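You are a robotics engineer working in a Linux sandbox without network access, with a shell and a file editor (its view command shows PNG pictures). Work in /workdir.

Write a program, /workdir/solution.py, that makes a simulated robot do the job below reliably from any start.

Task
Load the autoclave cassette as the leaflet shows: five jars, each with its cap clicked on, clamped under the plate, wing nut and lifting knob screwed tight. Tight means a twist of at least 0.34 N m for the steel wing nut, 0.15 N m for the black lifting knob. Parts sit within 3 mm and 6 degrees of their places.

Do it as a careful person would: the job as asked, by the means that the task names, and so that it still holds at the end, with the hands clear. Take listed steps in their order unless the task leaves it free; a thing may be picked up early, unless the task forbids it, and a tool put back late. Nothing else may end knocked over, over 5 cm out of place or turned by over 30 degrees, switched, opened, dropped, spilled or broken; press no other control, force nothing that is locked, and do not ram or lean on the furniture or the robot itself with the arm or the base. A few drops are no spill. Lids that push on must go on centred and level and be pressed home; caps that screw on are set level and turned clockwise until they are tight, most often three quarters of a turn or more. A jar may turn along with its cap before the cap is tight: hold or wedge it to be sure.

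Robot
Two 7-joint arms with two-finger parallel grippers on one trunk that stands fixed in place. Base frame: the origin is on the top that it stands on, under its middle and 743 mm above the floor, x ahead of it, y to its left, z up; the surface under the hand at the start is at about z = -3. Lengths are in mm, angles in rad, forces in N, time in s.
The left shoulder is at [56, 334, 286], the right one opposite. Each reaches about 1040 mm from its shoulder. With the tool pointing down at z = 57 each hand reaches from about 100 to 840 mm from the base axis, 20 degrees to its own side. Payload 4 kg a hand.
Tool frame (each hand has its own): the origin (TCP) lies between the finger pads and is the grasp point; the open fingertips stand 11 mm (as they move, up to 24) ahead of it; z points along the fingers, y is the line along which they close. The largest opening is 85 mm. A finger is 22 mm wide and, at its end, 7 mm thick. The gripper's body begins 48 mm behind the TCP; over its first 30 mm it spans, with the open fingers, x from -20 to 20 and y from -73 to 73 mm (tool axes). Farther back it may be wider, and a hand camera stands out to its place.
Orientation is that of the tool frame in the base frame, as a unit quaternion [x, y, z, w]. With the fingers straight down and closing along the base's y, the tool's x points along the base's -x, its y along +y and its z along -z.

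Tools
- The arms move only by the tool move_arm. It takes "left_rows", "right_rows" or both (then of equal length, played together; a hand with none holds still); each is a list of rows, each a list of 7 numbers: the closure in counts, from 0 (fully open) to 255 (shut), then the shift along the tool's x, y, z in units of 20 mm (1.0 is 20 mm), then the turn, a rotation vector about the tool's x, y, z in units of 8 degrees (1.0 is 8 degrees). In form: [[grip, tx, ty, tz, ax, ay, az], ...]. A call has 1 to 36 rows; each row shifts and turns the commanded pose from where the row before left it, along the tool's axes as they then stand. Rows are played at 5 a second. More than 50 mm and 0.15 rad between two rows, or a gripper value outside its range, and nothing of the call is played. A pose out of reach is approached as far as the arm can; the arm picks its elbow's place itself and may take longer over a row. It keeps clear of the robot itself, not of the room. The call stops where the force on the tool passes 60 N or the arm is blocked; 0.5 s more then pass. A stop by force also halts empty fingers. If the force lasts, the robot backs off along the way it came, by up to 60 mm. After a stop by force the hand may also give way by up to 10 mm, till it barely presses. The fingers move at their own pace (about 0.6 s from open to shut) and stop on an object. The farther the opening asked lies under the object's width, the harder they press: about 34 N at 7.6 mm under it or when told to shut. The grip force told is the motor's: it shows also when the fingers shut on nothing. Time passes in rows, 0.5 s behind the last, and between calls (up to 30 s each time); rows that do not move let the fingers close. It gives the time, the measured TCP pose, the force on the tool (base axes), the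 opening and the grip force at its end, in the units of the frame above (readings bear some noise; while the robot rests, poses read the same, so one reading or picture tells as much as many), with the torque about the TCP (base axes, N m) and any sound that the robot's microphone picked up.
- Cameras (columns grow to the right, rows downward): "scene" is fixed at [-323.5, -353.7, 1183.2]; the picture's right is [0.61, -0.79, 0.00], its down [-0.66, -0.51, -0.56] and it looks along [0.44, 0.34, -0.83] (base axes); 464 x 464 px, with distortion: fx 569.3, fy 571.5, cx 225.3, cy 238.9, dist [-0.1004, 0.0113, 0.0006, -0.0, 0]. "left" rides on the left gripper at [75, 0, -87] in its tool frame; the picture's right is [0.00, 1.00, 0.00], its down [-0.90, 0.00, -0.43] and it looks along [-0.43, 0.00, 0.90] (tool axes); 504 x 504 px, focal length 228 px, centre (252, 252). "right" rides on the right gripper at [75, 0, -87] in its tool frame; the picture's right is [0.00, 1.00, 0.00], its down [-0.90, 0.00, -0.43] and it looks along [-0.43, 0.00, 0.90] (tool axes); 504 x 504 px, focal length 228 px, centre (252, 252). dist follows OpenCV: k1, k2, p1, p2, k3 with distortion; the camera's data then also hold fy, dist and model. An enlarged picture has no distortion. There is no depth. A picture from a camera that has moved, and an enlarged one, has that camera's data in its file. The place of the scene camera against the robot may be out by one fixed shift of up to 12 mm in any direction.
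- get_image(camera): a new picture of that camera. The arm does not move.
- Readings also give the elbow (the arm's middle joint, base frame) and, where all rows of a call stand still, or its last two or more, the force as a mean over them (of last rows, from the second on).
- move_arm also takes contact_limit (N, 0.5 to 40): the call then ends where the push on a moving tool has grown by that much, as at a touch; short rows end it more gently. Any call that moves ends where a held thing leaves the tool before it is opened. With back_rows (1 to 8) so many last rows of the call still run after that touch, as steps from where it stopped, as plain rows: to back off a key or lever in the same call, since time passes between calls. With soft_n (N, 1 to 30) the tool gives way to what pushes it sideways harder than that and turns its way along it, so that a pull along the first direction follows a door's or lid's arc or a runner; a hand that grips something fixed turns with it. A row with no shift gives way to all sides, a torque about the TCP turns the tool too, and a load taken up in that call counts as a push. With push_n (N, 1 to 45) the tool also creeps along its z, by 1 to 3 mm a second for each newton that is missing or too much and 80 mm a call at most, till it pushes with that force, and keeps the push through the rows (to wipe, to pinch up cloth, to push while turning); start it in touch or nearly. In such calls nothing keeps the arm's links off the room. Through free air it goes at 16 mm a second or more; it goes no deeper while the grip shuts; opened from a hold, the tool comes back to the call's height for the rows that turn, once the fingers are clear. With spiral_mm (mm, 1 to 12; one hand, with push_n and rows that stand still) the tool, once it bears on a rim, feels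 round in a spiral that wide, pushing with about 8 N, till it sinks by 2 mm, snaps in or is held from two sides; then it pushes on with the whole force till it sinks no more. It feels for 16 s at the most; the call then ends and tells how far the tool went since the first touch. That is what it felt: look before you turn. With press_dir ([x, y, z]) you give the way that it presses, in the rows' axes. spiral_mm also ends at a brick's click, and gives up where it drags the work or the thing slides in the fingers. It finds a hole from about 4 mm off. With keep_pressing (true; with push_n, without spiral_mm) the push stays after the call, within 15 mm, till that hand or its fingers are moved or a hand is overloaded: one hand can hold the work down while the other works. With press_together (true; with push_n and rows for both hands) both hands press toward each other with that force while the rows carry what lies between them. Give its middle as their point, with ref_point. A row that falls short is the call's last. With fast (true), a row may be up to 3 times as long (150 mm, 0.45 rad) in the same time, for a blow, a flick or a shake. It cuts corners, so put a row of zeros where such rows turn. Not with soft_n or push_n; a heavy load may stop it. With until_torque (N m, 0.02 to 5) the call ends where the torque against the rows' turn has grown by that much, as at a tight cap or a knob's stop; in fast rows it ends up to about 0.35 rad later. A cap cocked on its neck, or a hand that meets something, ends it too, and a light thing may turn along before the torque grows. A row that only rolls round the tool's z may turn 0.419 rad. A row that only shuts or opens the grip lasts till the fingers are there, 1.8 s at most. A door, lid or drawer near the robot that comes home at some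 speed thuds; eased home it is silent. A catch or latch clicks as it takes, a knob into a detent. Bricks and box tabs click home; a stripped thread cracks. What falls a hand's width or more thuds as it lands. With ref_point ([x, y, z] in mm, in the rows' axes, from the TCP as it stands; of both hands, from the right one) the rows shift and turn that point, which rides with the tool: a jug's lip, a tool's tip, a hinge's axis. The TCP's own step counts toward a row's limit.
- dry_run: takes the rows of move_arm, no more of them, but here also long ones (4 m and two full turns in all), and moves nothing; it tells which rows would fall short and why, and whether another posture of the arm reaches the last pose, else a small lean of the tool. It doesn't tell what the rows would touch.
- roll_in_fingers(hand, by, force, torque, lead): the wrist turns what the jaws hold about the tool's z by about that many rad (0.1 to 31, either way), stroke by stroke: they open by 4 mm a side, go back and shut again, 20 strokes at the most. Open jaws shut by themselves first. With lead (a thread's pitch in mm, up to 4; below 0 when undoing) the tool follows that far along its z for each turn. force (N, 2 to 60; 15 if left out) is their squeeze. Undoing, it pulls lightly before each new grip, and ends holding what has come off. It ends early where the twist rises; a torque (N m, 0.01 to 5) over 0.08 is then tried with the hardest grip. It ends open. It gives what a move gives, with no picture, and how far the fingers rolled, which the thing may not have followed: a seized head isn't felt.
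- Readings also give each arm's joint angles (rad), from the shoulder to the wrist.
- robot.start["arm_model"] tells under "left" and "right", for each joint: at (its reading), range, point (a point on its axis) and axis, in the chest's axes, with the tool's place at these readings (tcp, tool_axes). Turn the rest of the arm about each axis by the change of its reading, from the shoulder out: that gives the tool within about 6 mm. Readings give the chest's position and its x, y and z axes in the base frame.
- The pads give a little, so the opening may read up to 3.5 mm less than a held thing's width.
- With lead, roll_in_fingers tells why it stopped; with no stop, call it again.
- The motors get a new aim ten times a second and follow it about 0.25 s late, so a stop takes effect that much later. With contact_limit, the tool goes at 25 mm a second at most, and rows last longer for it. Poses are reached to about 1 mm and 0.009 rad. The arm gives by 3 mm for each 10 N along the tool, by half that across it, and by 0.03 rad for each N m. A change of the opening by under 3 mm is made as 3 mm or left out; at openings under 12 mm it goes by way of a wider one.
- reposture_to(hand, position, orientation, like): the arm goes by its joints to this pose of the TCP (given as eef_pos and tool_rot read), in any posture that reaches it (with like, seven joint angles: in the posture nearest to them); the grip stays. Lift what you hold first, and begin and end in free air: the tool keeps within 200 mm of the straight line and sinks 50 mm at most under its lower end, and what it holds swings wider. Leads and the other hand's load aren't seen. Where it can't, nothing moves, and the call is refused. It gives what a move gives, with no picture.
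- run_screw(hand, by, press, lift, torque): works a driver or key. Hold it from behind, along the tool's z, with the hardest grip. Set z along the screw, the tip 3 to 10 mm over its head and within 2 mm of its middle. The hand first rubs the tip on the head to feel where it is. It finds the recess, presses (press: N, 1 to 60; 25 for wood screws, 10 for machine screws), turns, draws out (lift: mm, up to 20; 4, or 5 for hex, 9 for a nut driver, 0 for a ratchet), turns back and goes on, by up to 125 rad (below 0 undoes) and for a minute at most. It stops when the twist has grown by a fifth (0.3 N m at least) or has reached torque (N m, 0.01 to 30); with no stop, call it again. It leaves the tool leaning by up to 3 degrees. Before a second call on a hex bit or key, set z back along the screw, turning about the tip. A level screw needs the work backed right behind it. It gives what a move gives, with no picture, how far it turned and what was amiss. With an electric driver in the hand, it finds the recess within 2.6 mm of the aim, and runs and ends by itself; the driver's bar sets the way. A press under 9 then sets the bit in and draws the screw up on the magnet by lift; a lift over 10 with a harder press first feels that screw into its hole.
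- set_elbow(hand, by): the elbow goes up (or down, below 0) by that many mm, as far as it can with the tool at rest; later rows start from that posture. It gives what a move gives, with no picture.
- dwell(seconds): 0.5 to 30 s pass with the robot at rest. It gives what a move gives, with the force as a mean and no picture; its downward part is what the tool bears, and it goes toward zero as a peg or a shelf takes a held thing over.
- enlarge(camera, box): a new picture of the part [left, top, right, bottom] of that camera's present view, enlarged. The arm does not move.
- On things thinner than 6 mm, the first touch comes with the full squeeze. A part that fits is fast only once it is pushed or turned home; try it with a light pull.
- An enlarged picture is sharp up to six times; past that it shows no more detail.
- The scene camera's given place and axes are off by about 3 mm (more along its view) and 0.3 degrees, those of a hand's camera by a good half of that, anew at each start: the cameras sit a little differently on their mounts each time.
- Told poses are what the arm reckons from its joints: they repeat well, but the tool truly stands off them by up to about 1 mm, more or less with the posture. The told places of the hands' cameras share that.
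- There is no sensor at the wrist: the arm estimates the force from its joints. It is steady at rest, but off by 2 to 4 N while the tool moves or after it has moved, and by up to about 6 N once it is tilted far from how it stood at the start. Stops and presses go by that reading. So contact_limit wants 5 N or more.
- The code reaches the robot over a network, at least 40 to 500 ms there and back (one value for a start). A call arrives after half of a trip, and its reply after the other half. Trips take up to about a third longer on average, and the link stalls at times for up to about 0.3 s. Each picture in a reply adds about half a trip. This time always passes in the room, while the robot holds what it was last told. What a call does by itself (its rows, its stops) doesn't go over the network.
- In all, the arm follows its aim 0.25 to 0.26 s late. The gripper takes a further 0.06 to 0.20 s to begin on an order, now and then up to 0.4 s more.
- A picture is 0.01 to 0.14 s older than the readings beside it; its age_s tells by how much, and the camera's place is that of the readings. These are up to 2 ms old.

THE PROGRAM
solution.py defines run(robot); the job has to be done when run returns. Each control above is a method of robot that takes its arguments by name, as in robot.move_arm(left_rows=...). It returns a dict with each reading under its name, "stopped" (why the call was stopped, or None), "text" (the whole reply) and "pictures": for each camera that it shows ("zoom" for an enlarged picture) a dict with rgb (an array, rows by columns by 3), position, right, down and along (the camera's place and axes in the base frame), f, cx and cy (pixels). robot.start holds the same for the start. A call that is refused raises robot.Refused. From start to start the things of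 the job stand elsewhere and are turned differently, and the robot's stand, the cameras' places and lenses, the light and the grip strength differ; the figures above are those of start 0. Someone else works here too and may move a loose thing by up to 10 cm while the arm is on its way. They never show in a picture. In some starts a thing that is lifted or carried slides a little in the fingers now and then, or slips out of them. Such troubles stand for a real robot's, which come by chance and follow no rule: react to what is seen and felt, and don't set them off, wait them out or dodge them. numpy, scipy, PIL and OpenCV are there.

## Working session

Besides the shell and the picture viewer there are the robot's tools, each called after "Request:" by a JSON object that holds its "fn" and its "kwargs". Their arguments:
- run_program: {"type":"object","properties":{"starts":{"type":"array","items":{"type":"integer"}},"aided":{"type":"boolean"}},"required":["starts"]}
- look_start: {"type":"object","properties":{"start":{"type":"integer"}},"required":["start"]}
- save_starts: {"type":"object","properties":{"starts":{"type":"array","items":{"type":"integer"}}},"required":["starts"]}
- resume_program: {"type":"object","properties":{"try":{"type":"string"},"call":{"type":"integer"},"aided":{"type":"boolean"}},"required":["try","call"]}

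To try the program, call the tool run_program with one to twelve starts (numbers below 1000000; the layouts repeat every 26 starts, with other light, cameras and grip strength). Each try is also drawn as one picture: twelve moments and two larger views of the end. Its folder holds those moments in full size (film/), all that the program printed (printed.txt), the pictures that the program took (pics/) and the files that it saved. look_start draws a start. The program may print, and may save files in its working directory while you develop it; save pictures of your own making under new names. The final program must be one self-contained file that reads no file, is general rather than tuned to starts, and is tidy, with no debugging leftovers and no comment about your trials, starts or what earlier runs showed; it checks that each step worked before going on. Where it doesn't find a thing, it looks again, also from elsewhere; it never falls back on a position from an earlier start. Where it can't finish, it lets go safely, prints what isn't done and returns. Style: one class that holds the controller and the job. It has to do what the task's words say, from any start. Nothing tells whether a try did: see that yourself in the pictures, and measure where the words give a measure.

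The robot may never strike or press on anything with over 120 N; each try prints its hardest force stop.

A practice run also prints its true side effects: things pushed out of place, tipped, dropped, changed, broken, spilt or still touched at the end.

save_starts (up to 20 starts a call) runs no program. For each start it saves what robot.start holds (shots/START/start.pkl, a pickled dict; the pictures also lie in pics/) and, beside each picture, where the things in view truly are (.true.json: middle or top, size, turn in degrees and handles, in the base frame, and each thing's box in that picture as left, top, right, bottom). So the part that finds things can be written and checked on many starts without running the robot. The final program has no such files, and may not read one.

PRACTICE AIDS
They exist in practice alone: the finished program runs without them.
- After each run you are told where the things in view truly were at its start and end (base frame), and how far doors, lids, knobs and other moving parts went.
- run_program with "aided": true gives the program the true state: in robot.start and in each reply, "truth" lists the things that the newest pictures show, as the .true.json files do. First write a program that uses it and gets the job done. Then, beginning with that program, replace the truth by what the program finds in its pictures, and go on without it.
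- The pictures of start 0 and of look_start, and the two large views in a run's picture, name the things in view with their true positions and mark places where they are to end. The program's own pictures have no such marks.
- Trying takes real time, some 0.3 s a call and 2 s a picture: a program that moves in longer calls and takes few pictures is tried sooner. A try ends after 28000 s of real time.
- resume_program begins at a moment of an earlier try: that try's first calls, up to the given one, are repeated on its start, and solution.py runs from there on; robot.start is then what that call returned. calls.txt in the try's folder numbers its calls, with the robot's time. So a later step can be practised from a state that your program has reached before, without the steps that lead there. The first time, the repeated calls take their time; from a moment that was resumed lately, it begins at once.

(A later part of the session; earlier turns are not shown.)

Request:
{"fn": "run_program", "kwargs": {"starts": [416,418,419,420,421,422,423,424,425,435,436,437]}}

```text
start 416: the program ran to its end; ended at 1066 s after 787 calls; force stops 0; side effects: none; picture: runs/044_start416/film.png
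truly, at the start (base frame, mm): steel cassette base middle [328.0, 1.0, 68.0], turned -103.0 degrees; squash paste jar middle [491.0, 459.0, 32.0], turned 120.0 degrees; squash paste jar middle [479.0, -19.0, 32.0], turned 65.0 degrees; squash paste jar middle [526.0, 245.0, 40.0], turned -175.0 degrees; squash paste jar middle [285.0, 466.0, 32.0], turned -24.0 degrees; squash paste jar middle [477.0, 106.0, 32.0], turned 163.0 degrees; clamping plate middle [364.0, -253.0, 15.0], turned -100.0 degrees; red buffer ring middle [88.0, -255.0, 3.0], turned -115.0 degrees; gold press-on cap middle [274.0, 343.0, 10.0], turned -33.0 degrees; gold press-on cap middle [456.0, 337.0, 10.0], turned 81.0 degrees; gold press-on cap middle [397.0, 490.0, 2.0], turned -122.0 degrees; gold press-on cap middle [149.0, 226.0, 2.0], turned 45.0 degrees; gold press-on cap middle [324.0, 165.0, 10.0], turned -129.0 degrees; steel wing nut middle [114.0, -122.0, 7.0], turned 82.0 degrees; black lifting knob middle [195.0, -226.0, 19.0], turned 97.0 degrees; paste jar board middle [403.0, 278.0, 1.0], turned -100.0 degrees
truly, at the end (base frame, mm): steel cassette base middle [328.0, 1.0, 68.0], turned -103.0 degrees; squash paste jar middle [297.0, -50.0, 44.0], turned -29.0 degrees; squash paste jar middle [384.0, 25.0, 44.0], turned 92.0 degrees; squash paste jar middle [368.0, -43.0, 44.0], turned -78.0 degrees; squash paste jar middle [271.0, 16.0, 44.0], turned -146.0 degrees; clamping plate middle [329.0, 2.0, 92.0], turned -63.0 degrees; red buffer ring middle [329.0, 2.0, 108.0], turned -88.0 degrees; gold press-on cap middle [368.0, -43.0, 76.0], turned -47.0 degrees; gold press-on cap middle [271.0, 16.0, 76.0], turned 28.0 degrees; gold press-on cap middle [297.0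, -50.0, 76.0], turned -117.0 degrees; steel wing nut middle [328.0, 1.0, 124.0], turned 176.0 degrees; black lifting knob middle [328.0, 1.0, 149.0], turned 107.0 degrees; red geranium middle [493.0, -616.0, 254.0], turned 80.0 degrees; pink balsam middle [328.0, -592.0, 233.0], turned 80.0 degrees
the nut is tight: 0.77 N m after 6.20 turns
the knob is tight: 0.50 N m after 4.89 turns
the cassette is loaded

start 418: the program ran to its end; ended at 995 s after 821 calls; force stops 0; side effects: none; picture: runs/044_start418/film.png
truly, at the start (base frame, mm): steel cassette base middle [354.0, 22.0, 67.0], turned -89.0 degrees; squash paste jar middle [394.0, 471.0, 31.0], turned 93.0 degrees; squash paste jar middle [308.0, 205.0, 39.0], turned -164.0 degrees; squash paste jar middle [499.0, 23.0, 31.0], turned -19.0 degrees; squash paste jar middle [252.0, 380.0, 39.0], turned -10.0 degrees; squash paste jar middle [318.0, 504.0, 31.0], turned 108.0 degrees; clamping plate middle [405.0, -212.0, 14.0], turned -88.0 degrees; red buffer ring middle [216.0, -274.0, 10.0], turned -106.0 degrees; gold press-on cap middle [87.0, 153.0, 2.0], turned 42.0 degrees; gold press-on cap middle [165.0, 4.0, 2.0], turned 131.0 degrees; gold press-on cap middle [192.0, 263.0, 10.0], turned 99.0 degrees; gold press-on cap middle [391.0, 281.0, 10.0], turned -55.0 degrees; gold press-on cap middle [203.0, 499.0, 2.0], turned 79.0 degrees; steel wing nut middle [150.0, -151.0, 7.0], turned 60.0 degrees; cassette leaflet middle [621.0, 362.0, 129.0], turned -88.0 degrees; paste jar board middle [333.0, 315.0, 0.0], turned -88.0 degrees
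truly, at the end (base frame, mm): steel cassette base middle [355.0, 22.0, 67.0], turned -89.0 degrees; squash paste jar middle [338.0, -35.0, 43.0], turned -128.0 degrees; squash paste jar middle [405.0, -13.0, 43.0], turned 44.0 degrees; squash paste jar middle [296.0, 21.0, 43.0], turned 100.0 degrees; clamping plate middle [355.0, 22.0, 91.0], turned -77.0 degrees; red buffer ring middle [354.0, 22.0, 107.0], turned -73.0 degrees; gold press-on cap middle [338.0, -35.0, 76.0], turned -164.0 degrees; gold press-on cap middle [405.0, -13.0, 76.0], turned -1.0 degrees; steel wing nut middle [355.0, 22.0, 124.0], turned 150.0 degrees; black lifting knob middle [355.0, 22.0, 148.0], turned -75.0 degrees; pink balsam middle [440.0, -551.0, 232.0], turned 92.0 degrees; red geranium middle [607.0, -541.0, 254.0], turned 92.0 degrees
truly, parts that move: radio volume knob turns from 0 (shut) to 270 (open) degrees: 0 at the start, 0 to 0 on the way, 0 at the end; radio tuning knob turns from 0 (shut) to 270 (open) degrees: 0 at the start, 0 to 0 on the way, 0 at the end
the nut is tight: 0.64 N m after 6.27 turns
the knob is tight: 0.63 N m after 4.87 turns
the cassette is loaded

start 419: the program ran to its end; ended at 1267 s after 840 calls; force stops 0; side effects: none; picture: runs/044_start419/film.png
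truly, at the start (base frame, mm): steel cassette base middle [301.0, 88.0, 67.0], turned -84.0 degrees; squash paste jar middle [291.0, 551.0, 31.0], turned -150.0 degrees; squash paste jar middle [38.0, 452.0, 31.0], turned -112.0 degrees; squash paste jar middle [46.0, 206.0, 31.0], turned 178.0 degrees; squash paste jar middle [403.0, 301.0, 39.0], turned -168.0 degrees; squash paste jar middle [105.0, 73.0, 31.0], turned 0.0 degrees; clamping plate middle [372.0, -152.0, 14.0], turned -90.0 degrees; red buffer ring middle [131.0, -1.0, 2.0], turned 150.0 degrees; gold press-on cap middle [393.0, 437.0, 10.0], turned -59.0 degrees; gold press-on cap middle [191.0, 276.0, 10.0], turned 30.0 degrees; gold press-on cap middle [236.0, 379.0, 10.0], turned -102.0 degrees; gold press-on cap middle [412.0, 556.0, 2.0], turned 69.0 degrees; gold press-on cap middle [480.0, 124.0, 2.0], turned 90.0 degrees; steel wing nut middle [354.0, -338.0, 6.0], turned -71.0 degrees; black lifting knob middle [175.0, -317.0, 10.0], turned -73.0 degrees; cassette leaflet middle [603.0, 405.0, 128.0], turned -88.0 degrees
truly, at the end (base frame, mm): steel cassette base middle [301.0, 89.0, 67.0], turned -84.0 degrees; squash paste jar middle [347.0, 128.0, 43.0], turned 66.0 degrees; squash paste jar middle [289.0, 29.0, 43.0], turned 39.0 degrees; squash paste jar middle [241.0, 83.0, 43.0], turned 63.0 degrees; squash paste jar middle [354.0, 59.0, 43.0], turned 126.0 degrees; clamping plate middle [302.0, 90.0, 91.0], turned -69.0 degrees; red buffer ring middle [301.0, 88.0, 107.0], turned -175.0 degrees; gold press-on cap middle [289.0, 29.0, 75.0], turned -166.0 degrees; gold press-on cap middle [354.0, 59.0, 75.0], turned 123.0 degrees; steel wing nut middle [301.0, 89.0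, 123.0], turned -33.0 degrees; black lifting knob middle [301.0, 89.0, 148.0], turned -88.0 degrees; red geranium middle [568.0, -491.0, 253.0], turned 91.0 degrees; pink balsam middle [402.0, -498.0, 232.0], turned 91.0 degrees
the nut is tight: 0.72 N m after 6.32 turns
the knob is tight: 0.54 N m after 4.92 turns
the cassette is loaded

start 420: the program ran to its end; ended at 1292 s after 825 calls; force stops 0; side effects: none; picture: runs/044_start420/film.png
truly, at the start (base frame, mm): steel cassette base middle [334.0, 74.0, 64.0], turned -77.0 degrees; squash paste jar middle [320.0, 411.0, 36.0], turned -77.0 degrees; squash paste jar middle [54.0, 448.0, 28.0], turned -111.0 degrees; squash paste jar middle [347.0, 330.0, 36.0], turned -26.0 degrees; squash paste jar middle [283.0, 498.0, 28.0], turned -156.0 degrees; squash paste jar middle [256.0, 377.0, 36.0], turned -2.0 degrees; clamping plate middle [449.0, -230.0, 11.0], turned -76.0 degrees; red buffer ring middle [165.0, -135.0, -1.0], turned -27.0 degrees; gold press-on cap middle [239.0, 238.0, 7.0], turned 126.0 degrees; gold press-on cap middle [541.0, 66.0, -1.0], turned 29.0 degrees; gold press-on cap middle [134.0, 262.0, 4.0], turned 98.0 degrees; gold press-on cap middle [132.0, 35.0, -1.0], turned -41.0 degrees; gold press-on cap middle [136.0, 127.0, -1.0], turned -69.0 degrees; steel wing nut middle [310.0, -74.0, 3.0], turned 164.0 degrees; black lifting knob middle [311.0, -217.0, 15.0], turned -22.0 degrees; cassette parts board middle [400.0, -243.0, -3.0], turned -76.0 degrees
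truly, at the end (base frame, mm): steel cassette base middle [334.0, 74.0, 64.0], turned -78.0 degrees; squash paste jar middle [330.0, 14.0, 40.0], turned 83.0 degrees; squash paste jar middle [390.0, 50.0, 40.0], turned -68.0 degrees; squash paste jar middle [305.0, 126.0, 40.0], turned 180.0 degrees; squash paste jar middle [276.0, 61.0, 40.0], turned -153.0 degrees; clamping plate middle [334.0, 75.0, 88.0], turned -32.0 degrees; red buffer ring middle [334.0, 75.0, 104.0], turned 8.0 degrees; gold press-on cap middle [390.0, 50.0, 72.0], turned 21.0 degrees; gold press-on cap middle [330.0, 14.0, 73.0], turned 98.0 degrees; gold press-on cap middle [276.0, 61.0, 72.0], turned 22.0 degrees; steel wing nut middle [334.0, 74.0, 121.0], turned 177.0 degrees; black lifting knob middle [334.0, 74.0, 145.0], turned -36.0 degrees; pink balsam middle [549.0, -528.0, 229.0], turned 103.0 degrees; red geranium middle [711.0, -488.0, 250.0], turned 103.0 degrees; radio middle [308.0, -601.0, 239.0], turned -167.0 degrees
truly, parts that move: radio volume knob turns from 0 (shut) to 270 (open) degrees: 0 at the start, 0 to 0 on the way, 0 at the end
the nut is tight: 0.88 N m after 6.23 turns
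the knob is tight: 1.06 N m after 4.87 turns
the cassette is loaded

start 421: the program ran to its end; ended at 1074 s after 833 calls; force stops 0; side effects: none; picture: runs/044_start421/film.png
truly, at the start (base frame, mm): steel cassette base middle [362.0, 70.0, 68.0], turned -99.0 degrees; squash paste jar middle [484.0, 458.0, 40.0], turned -178.0 degrees; squash paste jar middle [72.0, 445.0, 32.0], turned -120.0 degrees; squash paste jar middle [485.0, 342.0, 40.0], turned -153.0 degrees; squash paste jar middle [227.0, 551.0, 32.0], turned -31.0 degrees; squash paste jar middle [278.0, 421.0, 40.0], turned -141.0 degrees; clamping plate middle [424.0, -180.0, 15.0], turned -89.0 degrees; red buffer ring middle [217.0, -358.0, 3.0], turned -51.0 degrees; gold press-on cap middle [162.0, 59.0, 3.0], turned 146.0 degrees; gold press-on cap middle [324.0, 348.0, 11.0], turned -89.0 degrees; gold press-on cap middle [151.0, 216.0, 3.0], turned -38.0 degrees; gold press-on cap middle [308.0, 536.0, 3.0], turned -86.0 degrees; gold press-on cap middle [508.0, 231.0, 8.0], turned -33.0 degrees; steel wing nut middle [298.0, -351.0, 8.0], turned -24.0 degrees; black lifting knob middle [253.0, -123.0, 19.0], turned -44.0 degrees; paste jar board middle [364.0, 349.0, 1.0], turned -89.0 degrees
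truly, at the end (base frame, mm): steel cassette base middle [363.0, 72.0, 68.0], turned -101.0 degrees; squash paste jar middle [357.0, 133.0, 44.0], turned 78.0 degrees; squash paste jar middle [404.0, 29.0, 44.0], turned 129.0 degrees; squash paste jar middle [418.0, 97.0, 44.0], turned -162.0 degrees; squash paste jar middle [305.0, 84.0, 44.0], turned -46.0 degrees; squash paste jar middle [335.0, 20.0, 44.0], turned 97.0 degrees; clamping plate middle [364.0, 73.0, 93.0], turned -69.0 degrees; red buffer ring middle [363.0, 73.0, 109.0], turned -12.0 degrees; gold press-on cap middle [404.0, 29.0, 77.0], turned -100.0 degrees; gold press-on cap middle [357.0, 133.0, 77.0], turned -70.0 degrees; gold press-on cap middle [335.0, 20.0, 77.0], turned -125.0 degrees; steel wing nut middle [363.0, 72.0, 125.0], turned -30.0 degrees; black lifting knob middle [363.0, 72.0, 150.0], turned 140.0 degrees; pink balsam middle [453.0, -520.0, 234.0], turned 91.0 degrees; red geranium middle [619.0, -513.0, 255.0], turned 91.0 degrees
the nut is tight: 0.68 N m after 6.28 turns
the knob is tight: 0.50 N m after 4.87 turns
the cassette is loaded

start 422: the program ran to its end; ended at 1312 s after 878 calls; force stops 0; side effects: none; picture: runs/044_start422/film.png
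truly, at the start (base frame, mm): steel cassette base middle [319.0, -18.0, 70.0], turned -89.0 degrees; squash paste jar middle [313.0, 145.0, 42.0], turned 112.0 degrees; squash paste jar middle [398.0, 265.0, 42.0], turned 102.0 degrees; squash paste jar middle [463.0, 124.0, 42.0], turned 86.0 degrees; squash paste jar middle [318.0, 325.0, 42.0], turned -170.0 degrees; squash paste jar middle [293.0, 222.0, 42.0], turned -93.0 degrees; clamping plate middle [383.0, -286.0, 17.0], turned -89.0 degrees; red buffer ring middle [314.0, -143.0, 5.0], turned 169.0 degrees; gold press-on cap middle [279.0, 411.0, 4.0], turned -145.0 degrees; gold press-on cap middle [158.0, 122.0, 8.0], turned 146.0 degrees; gold press-on cap middle [404.0, 451.0, 4.0], turned -76.0 degrees; gold press-on cap middle [39.0, 150.0, 4.0], turned -120.0 degrees; gold press-on cap middle [223.0, 310.0, 12.0], turned -134.0 degrees; steel wing nut middle [218.0, -141.0, 9.0], turned -171.0 degrees; black lifting knob middle [153.0, -121.0, 13.0], turned -159.0 degrees; cassette leaflet middle [614.0, 265.0, 131.0], turned -87.0 degrees
truly, at the end (base frame, mm): steel cassette base middle [320.0, -19.0, 70.0], turned -90.0 degrees; squash paste jar middle [262.0, -19.0, 45.0], turned 8.0 degrees; squash paste jar middle [370.0, 16.0, 46.0], turned 115.0 degrees; squash paste jar middle [370.0, -55.0, 45.0], turned -115.0 degrees; squash paste jar middle [303.0, -76.0, 45.0], turned -46.0 degrees; clamping plate middle [320.0, -18.0, 94.0], turned -72.0 degrees; red buffer ring middle [320.0, -19.0, 110.0], turned -179.0 degrees; gold press-on cap middle [370.0, -55.0, 78.0], turned -177.0 degrees; gold press-on cap middle [303.0, -76.0, 78.0], turned 165.0 degrees; steel wing nut middle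 [320.0, -19.0, 126.0], turned -28.0 degrees; black lifting knob middle [320.0, -19.0, 151.0], turned -170.0 degrees; red geranium middle [577.0, -619.0, 256.0], turned 91.0 degrees; pink balsam middle [411.0, -626.0, 235.0], turned 91.0 degrees
truly, parts that move: radio volume knob turns from 0 (shut) to 270 (open) degrees: 0 at the start, 0 to 0 on the way, 0 at the end
the nut is tight: 0.55 N m after 6.25 turns
the knob is tight: 0.71 N m after 4.87 turns
the cassette is loaded

start 423: the program ran to its end; ended at 1246 s after 804 calls; force stops 0; side effects: none; picture: runs/044_start423/film.png
truly, at the start (base frame, mm): steel cassette base middle [372.0, -52.0, 71.0], turned -79.0 degrees; squash paste jar middle [49.0, 96.0, 35.0], turned -175.0 degrees; squash paste jar middle [461.0, 205.0, 43.0], turned -147.0 degrees; squash paste jar middle [291.0, 80.0, 43.0], turned 96.0 degrees; squash paste jar middle [211.0, 353.0, 35.0], turned 175.0 degrees; squash paste jar middle [381.0, 176.0, 43.0], turned 62.0 degrees; clamping plate middle [453.0, -316.0, 18.0], turned -71.0 degrees; red buffer ring middle [388.0, -491.0, 6.0], turned -65.0 degrees; gold press-on cap middle [546.0, -26.0, 5.0], turned -100.0 degrees; gold press-on cap middle [356.0, 418.0, 5.0], turned 15.0 degrees; gold press-on cap middle [93.0, 13.0, 5.0], turned 40.0 degrees; gold press-on cap middle [189.0, 37.0, 10.0], turned 46.0 degrees; gold press-on cap middle [185.0, -120.0, 5.0], turned 95.0 degrees; steel wing nut middle [307.0, -453.0, 18.0], turned -45.0 degrees; cassette leaflet middle [603.0, 279.0, 132.0], turned -80.0 degrees; paste jar board middle [325.0, 193.0, 4.0], turned -80.0 degrees
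truly, at the end (base frame, mm): steel cassette base middle [372.0, -52.0, 71.0], turned -79.0 degrees; squash paste jar middle [314.0, -63.0, 46.0], turned 150.0 degrees; squash paste jar middle [427.0, -79.0, 46.0], turned 173.0 degrees; squash paste jar middle [344.0, 0.0, 46.0], turned 161.0 degrees; squash paste jar middle [365.0, -112.0, 46.0], turned -172.0 degrees; squash paste jar middle [414.0, -9.0, 47.0], turned -14.0 degrees; clamping plate middle [372.0, -53.0, 95.0], turned -30.0 degrees; red buffer ring middle [373.0, -53.0, 111.0], turned -5.0 degrees; gold press-on cap middle [344.0, 0.0, 79.0], turned 92.0 degrees; steel wing nut middle [372.0, -52.0, 127.0], turned 87.0 degrees; black lifting knob middle [372.0, -52.0, 152.0], turned -53.0 degrees
truly, parts that move: radio tuning knob turns from 0 (shut) to 270 (open) degrees: 0 at the start, 0 to 0 on the way, 0 at the end
the nut is tight: 0.78 N m after 6.21 turns
the knob is tight: 0.38 N m after 4.90 turns
the cassette is loaded

start 424: the program ran to its end; ended at 1111 s after 872 calls; force stops 0; side effects: none; picture: runs/044_start424/film.png
truly, at the start (base frame, mm): steel cassette base middle [367.0, 79.0, 65.0], turned -87.0 degrees; squash paste jar middle [422.0, 493.0, 33.0], turned -59.0 degrees; squash paste jar middle [567.0, 129.0, 29.0], turned 4.0 degrees; squash paste jar middle [226.0, 229.0, 37.0], turned -87.0 degrees; squash paste jar middle [533.0, 287.0, 34.0], turned 75.0 degrees; clamping plate middle [413.0, -205.0, 12.0], turned -78.0 degrees; red buffer ring middle [334.0, -48.0, 0.0], turned 109.0 degrees; gold press-on cap middle [548.0, 1.0, 0.0], turned -117.0 degrees; gold press-on cap middle [358.0, 283.0, 8.0], turned 45.0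 degrees; gold press-on cap middle [142.0, 253.0, 0.0], turned 46.0 degrees; gold press-on cap middle [127.0, 469.0, 0.0], turned -81.0 degrees; gold press-on cap middle [218.0, 14.0, 0.0], turned -100.0 degrees; steel wing nut middle [127.0, -60.0, 5.0], turned -111.0 degrees; black lifting knob middle [243.0, -253.0, 16.0], turned 83.0 degrees; cassette leaflet middle [640.0, 395.0, 127.0], turned -87.0 degrees; cassette parts board middle [364.0, -215.0, -2.0], turned -78.0 degrees
truly, at the end (base frame, mm): steel cassette base middle [368.0, 81.0, 65.0], turned -88.0 degrees; squash paste jar middle [418.0, 49.0, 41.0], turned -164.0 degrees; squash paste jar middle [416.0, 119.0, 41.0], turned 7.0 degrees; squash paste jar middle [348.0, 138.0, 41.0], turned -12.0 degrees; squash paste jar middle [308.0, 80.0, 41.0], turned 149.0 degrees; squash paste jar middle [352.0, 24.0, 41.0], turned 97.0 degrees; clamping plate middle [367.0, 82.0, 90.0], turned -33.0 degrees; red buffer ring middle [367.0, 82.0, 106.0], turned 116.0 degrees; gold press-on cap middle [418.0, 49.0, 74.0], turned -118.0 degrees; gold press-on cap middle [348.0, 138.0, 74.0], turned 84.0 degrees; gold press-on cap middle [352.0, 24.0, 74.0], turned 100.0 degrees; steel wing nut middle [368.0, 81.0, 122.0], turned 3.0 degrees; black lifting knob middle [368.0, 81.0, 147.0], turned 100.0 degrees; pink balsam middle [473.0, -521.0, 231.0], turned 93.0 degrees; red geranium middle [638.0, -508.0, 252.0], turned 93.0 degrees; radio middle [222.0, -554.0, 240.0], turned -177.0 degrees
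truly, parts that move: radio volume knob turns from 0 (shut) to 270 (open) degrees: 0 at the start, 0 to 0 on the way, 0 at the end
the nut is tight: 0.80 N m after 6.13 turns
the knob is tight: 0.87 N m after 4.87 turns
the cassette is loaded

start 425: the program ran to its end; ended at 1075 s after 842 calls; force stops 0; side effects: none; picture: runs/044_start425/film.png
truly, at the start (base frame, mm): steel cassette base middle [289.0, -32.0, 66.0], turned -89.0 degrees; squash paste jar middle [179.0, 308.0, 38.0], turned -170.0 degrees; squash paste jar middle [478.0, -110.0, 30.0], turned -129.0 degrees; squash paste jar middle [429.0, -14.0, 30.0], turned 3.0 degrees; squash paste jar middle [256.0, 309.0, 38.0], turned -121.0 degrees; squash paste jar middle [426.0, 63.0, 30.0], turned 164.0 degrees; clamping plate middle [324.0, -251.0, 13.0], turned 87.0 degrees; red buffer ring middle [214.0, -481.0, 1.0], turned 14.0 degrees; gold press-on cap middle [197.0, 424.0, 0.0], turned -25.0 degrees; gold press-on cap middle [120.0, -80.0, 0.0], turned 36.0 degrees; gold press-on cap middle [25.0, 120.0, 0.0], turned 119.0 degrees; gold press-on cap middle [313.0, 117.0, 8.0], turned 17.0 degrees; gold press-on cap middle [419.0, 212.0, 8.0], turned -163.0 degrees; steel wing nut middle [313.0, -458.0, 5.0], turned -142.0 degrees; black lifting knob middle [157.0, -454.0, 9.0], turned -55.0 degrees; cassette leaflet middle [575.0, 272.0, 127.0], turned -89.0 degrees
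truly, at the end (base frame, mm): steel cassette base middle [290.0, -32.0, 66.0], turned -92.0 degrees; squash paste jar middle [270.0, -89.0, 42.0], turned -113.0 degrees; squash paste jar middle [340.0, 3.0, 42.0], turned -90.0 degrees; squash paste jar middle [274.0, 26.0, 41.0], turned 11.0 degrees; squash paste jar middle [338.0, -69.0, 41.0], turned -86.0 degrees; squash paste jar middle [230.0, -29.0, 42.0], turned 46.0 degrees; clamping plate middle [289.0, -33.0, 90.0], turned 96.0 degrees; red buffer ring middle [290.0, -31.0, 106.0], turned 98.0 degrees; gold press-on cap middle [338.0, -69.0, 74.0], turned -145.0 degrees; gold press-on cap middle [270.0, -89.0, 74.0], turned 24.0 degrees; gold press-on cap middle [230.0, -29.0, 74.0], turned 2.0 degrees; gold press-on cap middle [340.0, 3.0, 74.0], turned -50.0 degrees; steel wing nut middle [290.0, -32.0, 122.0], turned -104.0 degrees; black lifting knob middle [290.0, -32.0, 147.0], turned 6.0 degrees; red geranium middle [536.0, -630.0, 252.0], turned 91.0 degrees; microwave timer dial middle [808.0, -185.0, 202.0], turned to 0.0 degrees (shut 0.0, open 300.0)
truly, parts that move: microwave timer dial turns from 0 (shut) to 300 (open) degrees: 0 at the start, 0 to 0 on the way, 0 at the end; radio volume knob turns from 0 (shut) to 270 (open) degrees: 0 at the start, 0 to 0 on the way, 0 at the end
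the nut is tight: 0.64 N m after 6.18 turns
the knob is tight: 0.39 N m after 4.87 turns
the cassette is loaded

start 435: the program ran to its end; ended at 1073 s after 825 calls; force stops 0; side effects: none; picture: runs/044_start435/film.png
truly, at the start (base frame, mm): steel cassette base middle [308.0, -82.0, 67.0], turned -91.0 degrees; squash paste jar middle [401.0, 383.0, 31.0], turned -54.0 degrees; squash paste jar middle [250.0, 275.0, 39.0], turned 115.0 degrees; squash paste jar middle [394.0, 141.0, 39.0], turned 48.0 degrees; squash paste jar middle [482.0, 157.0, 39.0], turned -5.0 degrees; squash paste jar middle [160.0, 127.0, 31.0], turned -3.0 degrees; clamping plate middle [376.0, -333.0, 14.0], turned -89.0 degrees; red buffer ring middle [196.0, -234.0, 10.0], turned -25.0 degrees; gold press-on cap middle [485.0, -136.0, 2.0], turned -25.0 degrees; gold press-on cap middle [248.0, 393.0, 2.0], turned 158.0 degrees; gold press-on cap middle [7.0, 137.0, 2.0], turned -151.0 degrees; gold press-on cap middle [466.0, 269.0, 10.0], turned -100.0 degrees; gold press-on cap middle [119.0, -62.0, 2.0], turned 18.0 degrees; steel wing nut middle [201.0, -336.0, 15.0], turned -149.0 degrees; black lifting knob middle [292.0, -510.0, 10.0], turned -35.0 degrees; cassette leaflet middle [624.0, 229.0, 129.0], turned -90.0 degrees
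truly, at the end (base frame, mm): steel cassette base middle [307.0, -82.0, 67.0], turned -91.0 degrees; squash paste jar middle [247.0, -81.0, 43.0], turned -56.0 degrees; squash paste jar middle [356.0, -118.0, 43.0], turned -37.0 degrees; squash paste jar middle [292.0, -25.0, 43.0], turned -6.0 degrees; squash paste jar middle [357.0, -47.0, 43.0], turned 13.0 degrees; squash paste jar middle [288.0, -138.0, 43.0], turned 22.0 degrees; clamping plate middle [308.0, -81.0, 92.0], turned -77.0 degrees; red buffer ring middle [308.0, -81.0, 108.0], turned -7.0 degrees; gold press-on cap middle [356.0, -118.0, 76.0], turned 8.0 degrees; gold press-on cap middle [357.0, -47.0, 76.0], turned -133.0 degrees; steel wing nut middle [307.0, -82.0, 124.0], turned -25.0 degrees; black lifting knob middle [307.0, -82.0, 148.0], turned -174.0 degrees
truly, parts that move: radio volume knob turns from 0 (shut) to 270 (open) degrees: 0 at the start, 0 to 0 on the way, 0 at the end
the nut is tight: 0.60 N m after 6.24 turns
the knob is tight: 0.44 N m after 4.87 turns
the cassette is loaded

start 436: the program ran to its end; ended at 1338 s after 859 calls; force stops 0; side effects: none; picture: runs/044_start436/film.png
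truly, at the start (base frame, mm): steel cassette base middle [316.0, -130.0, 70.0], turned -96.0 degrees; squash paste jar middle [293.0, 290.0, 34.0], turned 64.0 degrees; squash paste jar middle [282.0, 210.0, 42.0], turned 174.0 degrees; squash paste jar middle [465.0, -219.0, 34.0], turned -74.0 degrees; squash paste jar middle [128.0, 0.0, 34.0], turned -166.0 degrees; squash paste jar middle [401.0, 110.0, 42.0], turned -97.0 degrees; clamping plate middle [342.0, -432.0, 17.0], turned -92.0 degrees; red buffer ring middle [151.0, -475.0, 13.0], turned 36.0 degrees; gold press-on cap middle [460.0, 218.0, 13.0], turned -51.0 degrees; gold press-on cap middle [498.0, 85.0, 13.0], turned -16.0 degrees; gold press-on cap middle [363.0, 193.0, 13.0], turned 103.0 degrees; gold press-on cap middle [352.0, 23.0, 13.0], turned -115.0 degrees; gold press-on cap middle [70.0, 146.0, 5.0], turned -162.0 degrees; steel wing nut middle [119.0, -229.0, 10.0], turned -173.0 degrees; black lifting knob middle [242.0, -591.0, 11.0], turned -108.0 degrees; cassette leaflet middle [646.0, 108.0, 132.0], turned -97.0 degrees
truly, at the end (base frame, mm): steel cassette base middle [316.0, -131.0, 70.0], turned -96.0 degrees; squash paste jar middle [361.0, -170.0, 46.0], turned -91.0 degrees; squash paste jar middle [291.0, -185.0, 46.0], turned -164.0 degrees; squash paste jar middle [257.0, -124.0, 46.0], turned -111.0 degrees; squash paste jar middle [369.0, -102.0, 46.0], turned -178.0 degrees; clamping plate middle [316.0, -132.0, 94.0], turned -31.0 degrees; red buffer ring middle [316.0, -132.0, 110.0], turned 131.0 degrees; gold press-on cap middle [257.0, -124.0, 79.0], turned 125.0 degrees; steel wing nut middle [316.0, -131.0, 127.0], turned -108.0 degrees; black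 lifting knob middle [316.0, -131.0, 151.0], turned -147.0 degrees; microwave timer dial middle [829.0, -370.0, 206.0], turned to 0.0 degrees (shut 0.0, open 300.0)
truly, parts that move: radio volume knob turns from 0 (shut) to 270 (open) degrees: 0 at the start, 0 to 0 on the way, 0 at the end; radio tuning knob turns from 0 (shut) to 270 (open) degrees: 0 at the start, 0 to 0 on the way, 0 at the end; microwave timer dial turns from 0 (shut) to 300 (open) degrees: 0 at the start, 0 to 0 on the way, 0 at the end
the nut is tight: 0.80 N m after 6.15 turns
the knob is tight: 0.72 N m after 4.87 turns
the cassette is loaded

start 437: the program ran to its end; ended at 1199 s after 755 calls; force stops 0; side effects: none; picture: runs/044_start437/film.png
truly, at the start (base frame, mm): steel cassette base middle [359.0, 100.0, 69.0], turned -84.0 degrees; squash paste jar middle [263.0, 551.0, 33.0], turned -25.0 degrees; squash paste jar middle [173.0, 454.0, 41.0], turned 99.0 degrees; squash paste jar middle [437.0, 13.0, 33.0], turned 12.0 degrees; squash paste jar middle [415.0, 455.0, 41.0], turned -73.0 degrees; squash paste jar middle [389.0, 353.0, 41.0], turned -80.0 degrees; clamping plate middle [435.0, -267.0, 16.0], turned 175.0 degrees; red buffer ring middle [272.0, -357.0, 4.0], turned -66.0 degrees; gold press-on cap middle [283.0, 241.0, 12.0], turned 8.0 degrees; gold press-on cap middle [185.0, 379.0, 12.0], turned 147.0 degrees; gold press-on cap middle [108.0, 57.0, 4.0], turned -27.0 degrees; gold press-on cap middle [374.0, 566.0, 4.0], turned -55.0 degrees; gold press-on cap middle [197.0, 38.0, 4.0], turned 77.0 degrees; steel wing nut middle [362.0, -74.0, 17.0], turned -159.0 degrees; black lifting knob middle [237.0, -194.0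, 20.0], turned 144.0 degrees; cassette leaflet middle [593.0, 400.0, 131.0], turned -84.0 degrees
truly, at the end (base frame, mm): steel cassette base middle [359.0, 100.0, 69.0], turned -84.0 degrees; squash paste jar middle [299.0, 94.0, 45.0], turned -46.0 degrees; squash paste jar middle [348.0, 41.0, 45.0], turned -84.0 degrees; squash paste jar middle [412.0, 70.0, 45.0], turned -14.0 degrees; clamping plate middle [360.0, 100.0, 93.0], turned -152.0 degrees; red buffer ring middle [359.0, 100.0, 109.0], turned -1.0 degrees; gold press-on cap middle [348.0, 41.0, 78.0], turned 99.0 degrees; gold press-on cap middle [299.0, 94.0, 78.0], turned -58.0 degrees; gold press-on cap middle [412.0, 70.0, 78.0], turned -103.0 degrees; steel wing nut middle [359.0, 100.0, 126.0], turned -96.0 degrees; black lifting knob middle [359.0, 100.0, 150.0], turned -143.0 degrees; pink balsam middle [482.0, -506.0, 235.0], turned 96.0 degrees; red geranium middle [647.0, -485.0, 256.0], turned 96.0 degrees; radio middle [233.0, -549.0, 244.0], turned -174.0 degrees
truly, parts that move: radio volume knob turns from 0 (shut) to 270 (open) degrees: 0 at the start, 0 to 0 on the way, 0 at the end
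the nut is tight: 0.83 N m after 6.25 turns
the knob is tight: 0.64 N m after 4.87 turns
the cassette is loaded
```

```bash
cd /workdir; ls runs/044_start425; sed -n '200,204p' runs/044_start425/calls.txt | cut -c1-220; for d in runs/044_*; do echo $d snap $(grep -c -i snap $d/calls.txt) pop $(grep -c -i -w pop $d/calls.txt) thud $(grep -c -i thud $d/calls.txt) push $(grep -o -E 'push_n[^0-9]*[0-9]+' $d/calls.txt | grep -o -E '[0-9]+$' | tr '\n' ' '); done; ls runs/044_start425/film | tr '\n' ' '
```

```text
calls.txt
film
film.png
pics
printed.txt
solution.py
200 244.4 s move_arm
201 246.8 s set_elbow
202 246.9 s enlarge
203 247.2 s enlarge
204 249.7 s move_arm
runs/044_start416 snap 0 pop 0 thud 0 push
runs/044_start418 snap 0 pop 0 thud 0 push
runs/044_start419 snap 0 pop 0 thud 0 push
runs/044_start420 snap 0 pop 0 thud 0 push
runs/044_start421 snap 0 pop 0 thud 0 push
runs/044_start422 snap 0 pop 0 thud 0 push
runs/044_start423 snap 0 pop 0 thud 0 push
runs/044_start424 snap 0 pop 0 thud 0 push
runs/044_start425 snap 0 pop 0 thud 0 push
runs/044_start435 snap 0 pop 0 thud 0 push
runs/044_start436 snap 0 pop 0 thud 0 push
runs/044_start437 snap 0 pop 0 thud 0 push
00_0s.png 01_38s.png 02_78s.png 03_127s.png 04_183s.png 05_255s.png 06_354s.png 07_490s.png 08_678s.png 09_794s.png 10_929s.png 11_1075s.png 
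```

View /workdir/runs/044_start425/film.png

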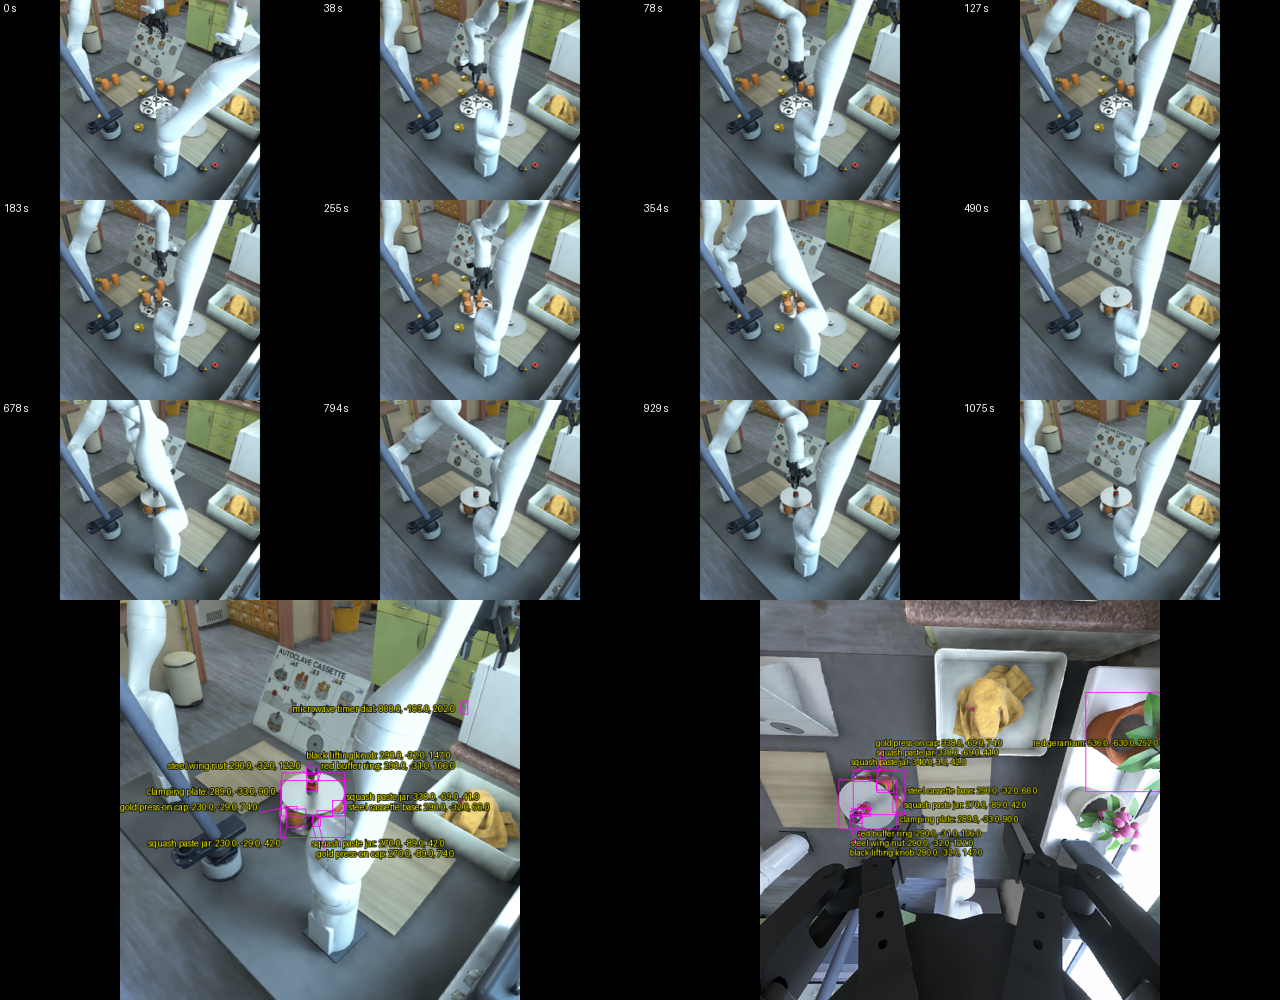

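```bash
cd /workdir; python - <<'E'
import cv2,glob,numpy as np
ims=[]
for d in sorted(glob.glob('/workdir/runs/044_*')):
    im=cv2.imread(sorted(glob.glob(d+'/film/*'))[-1]); h=len(im); im=cv2.resize(im[int(h*.25):int(h*.95)],(420,294)); cv2.putText(im,d[-3:],(4,16),0,.6,(0,255,255),2); ims.append(im)
cv2.imwrite('/workdir/out/ends044.png',np.vstack([np.hstack(ims[i:i+3]) for i in range(0,12,3)]))
E
```

```text
(no output)
```

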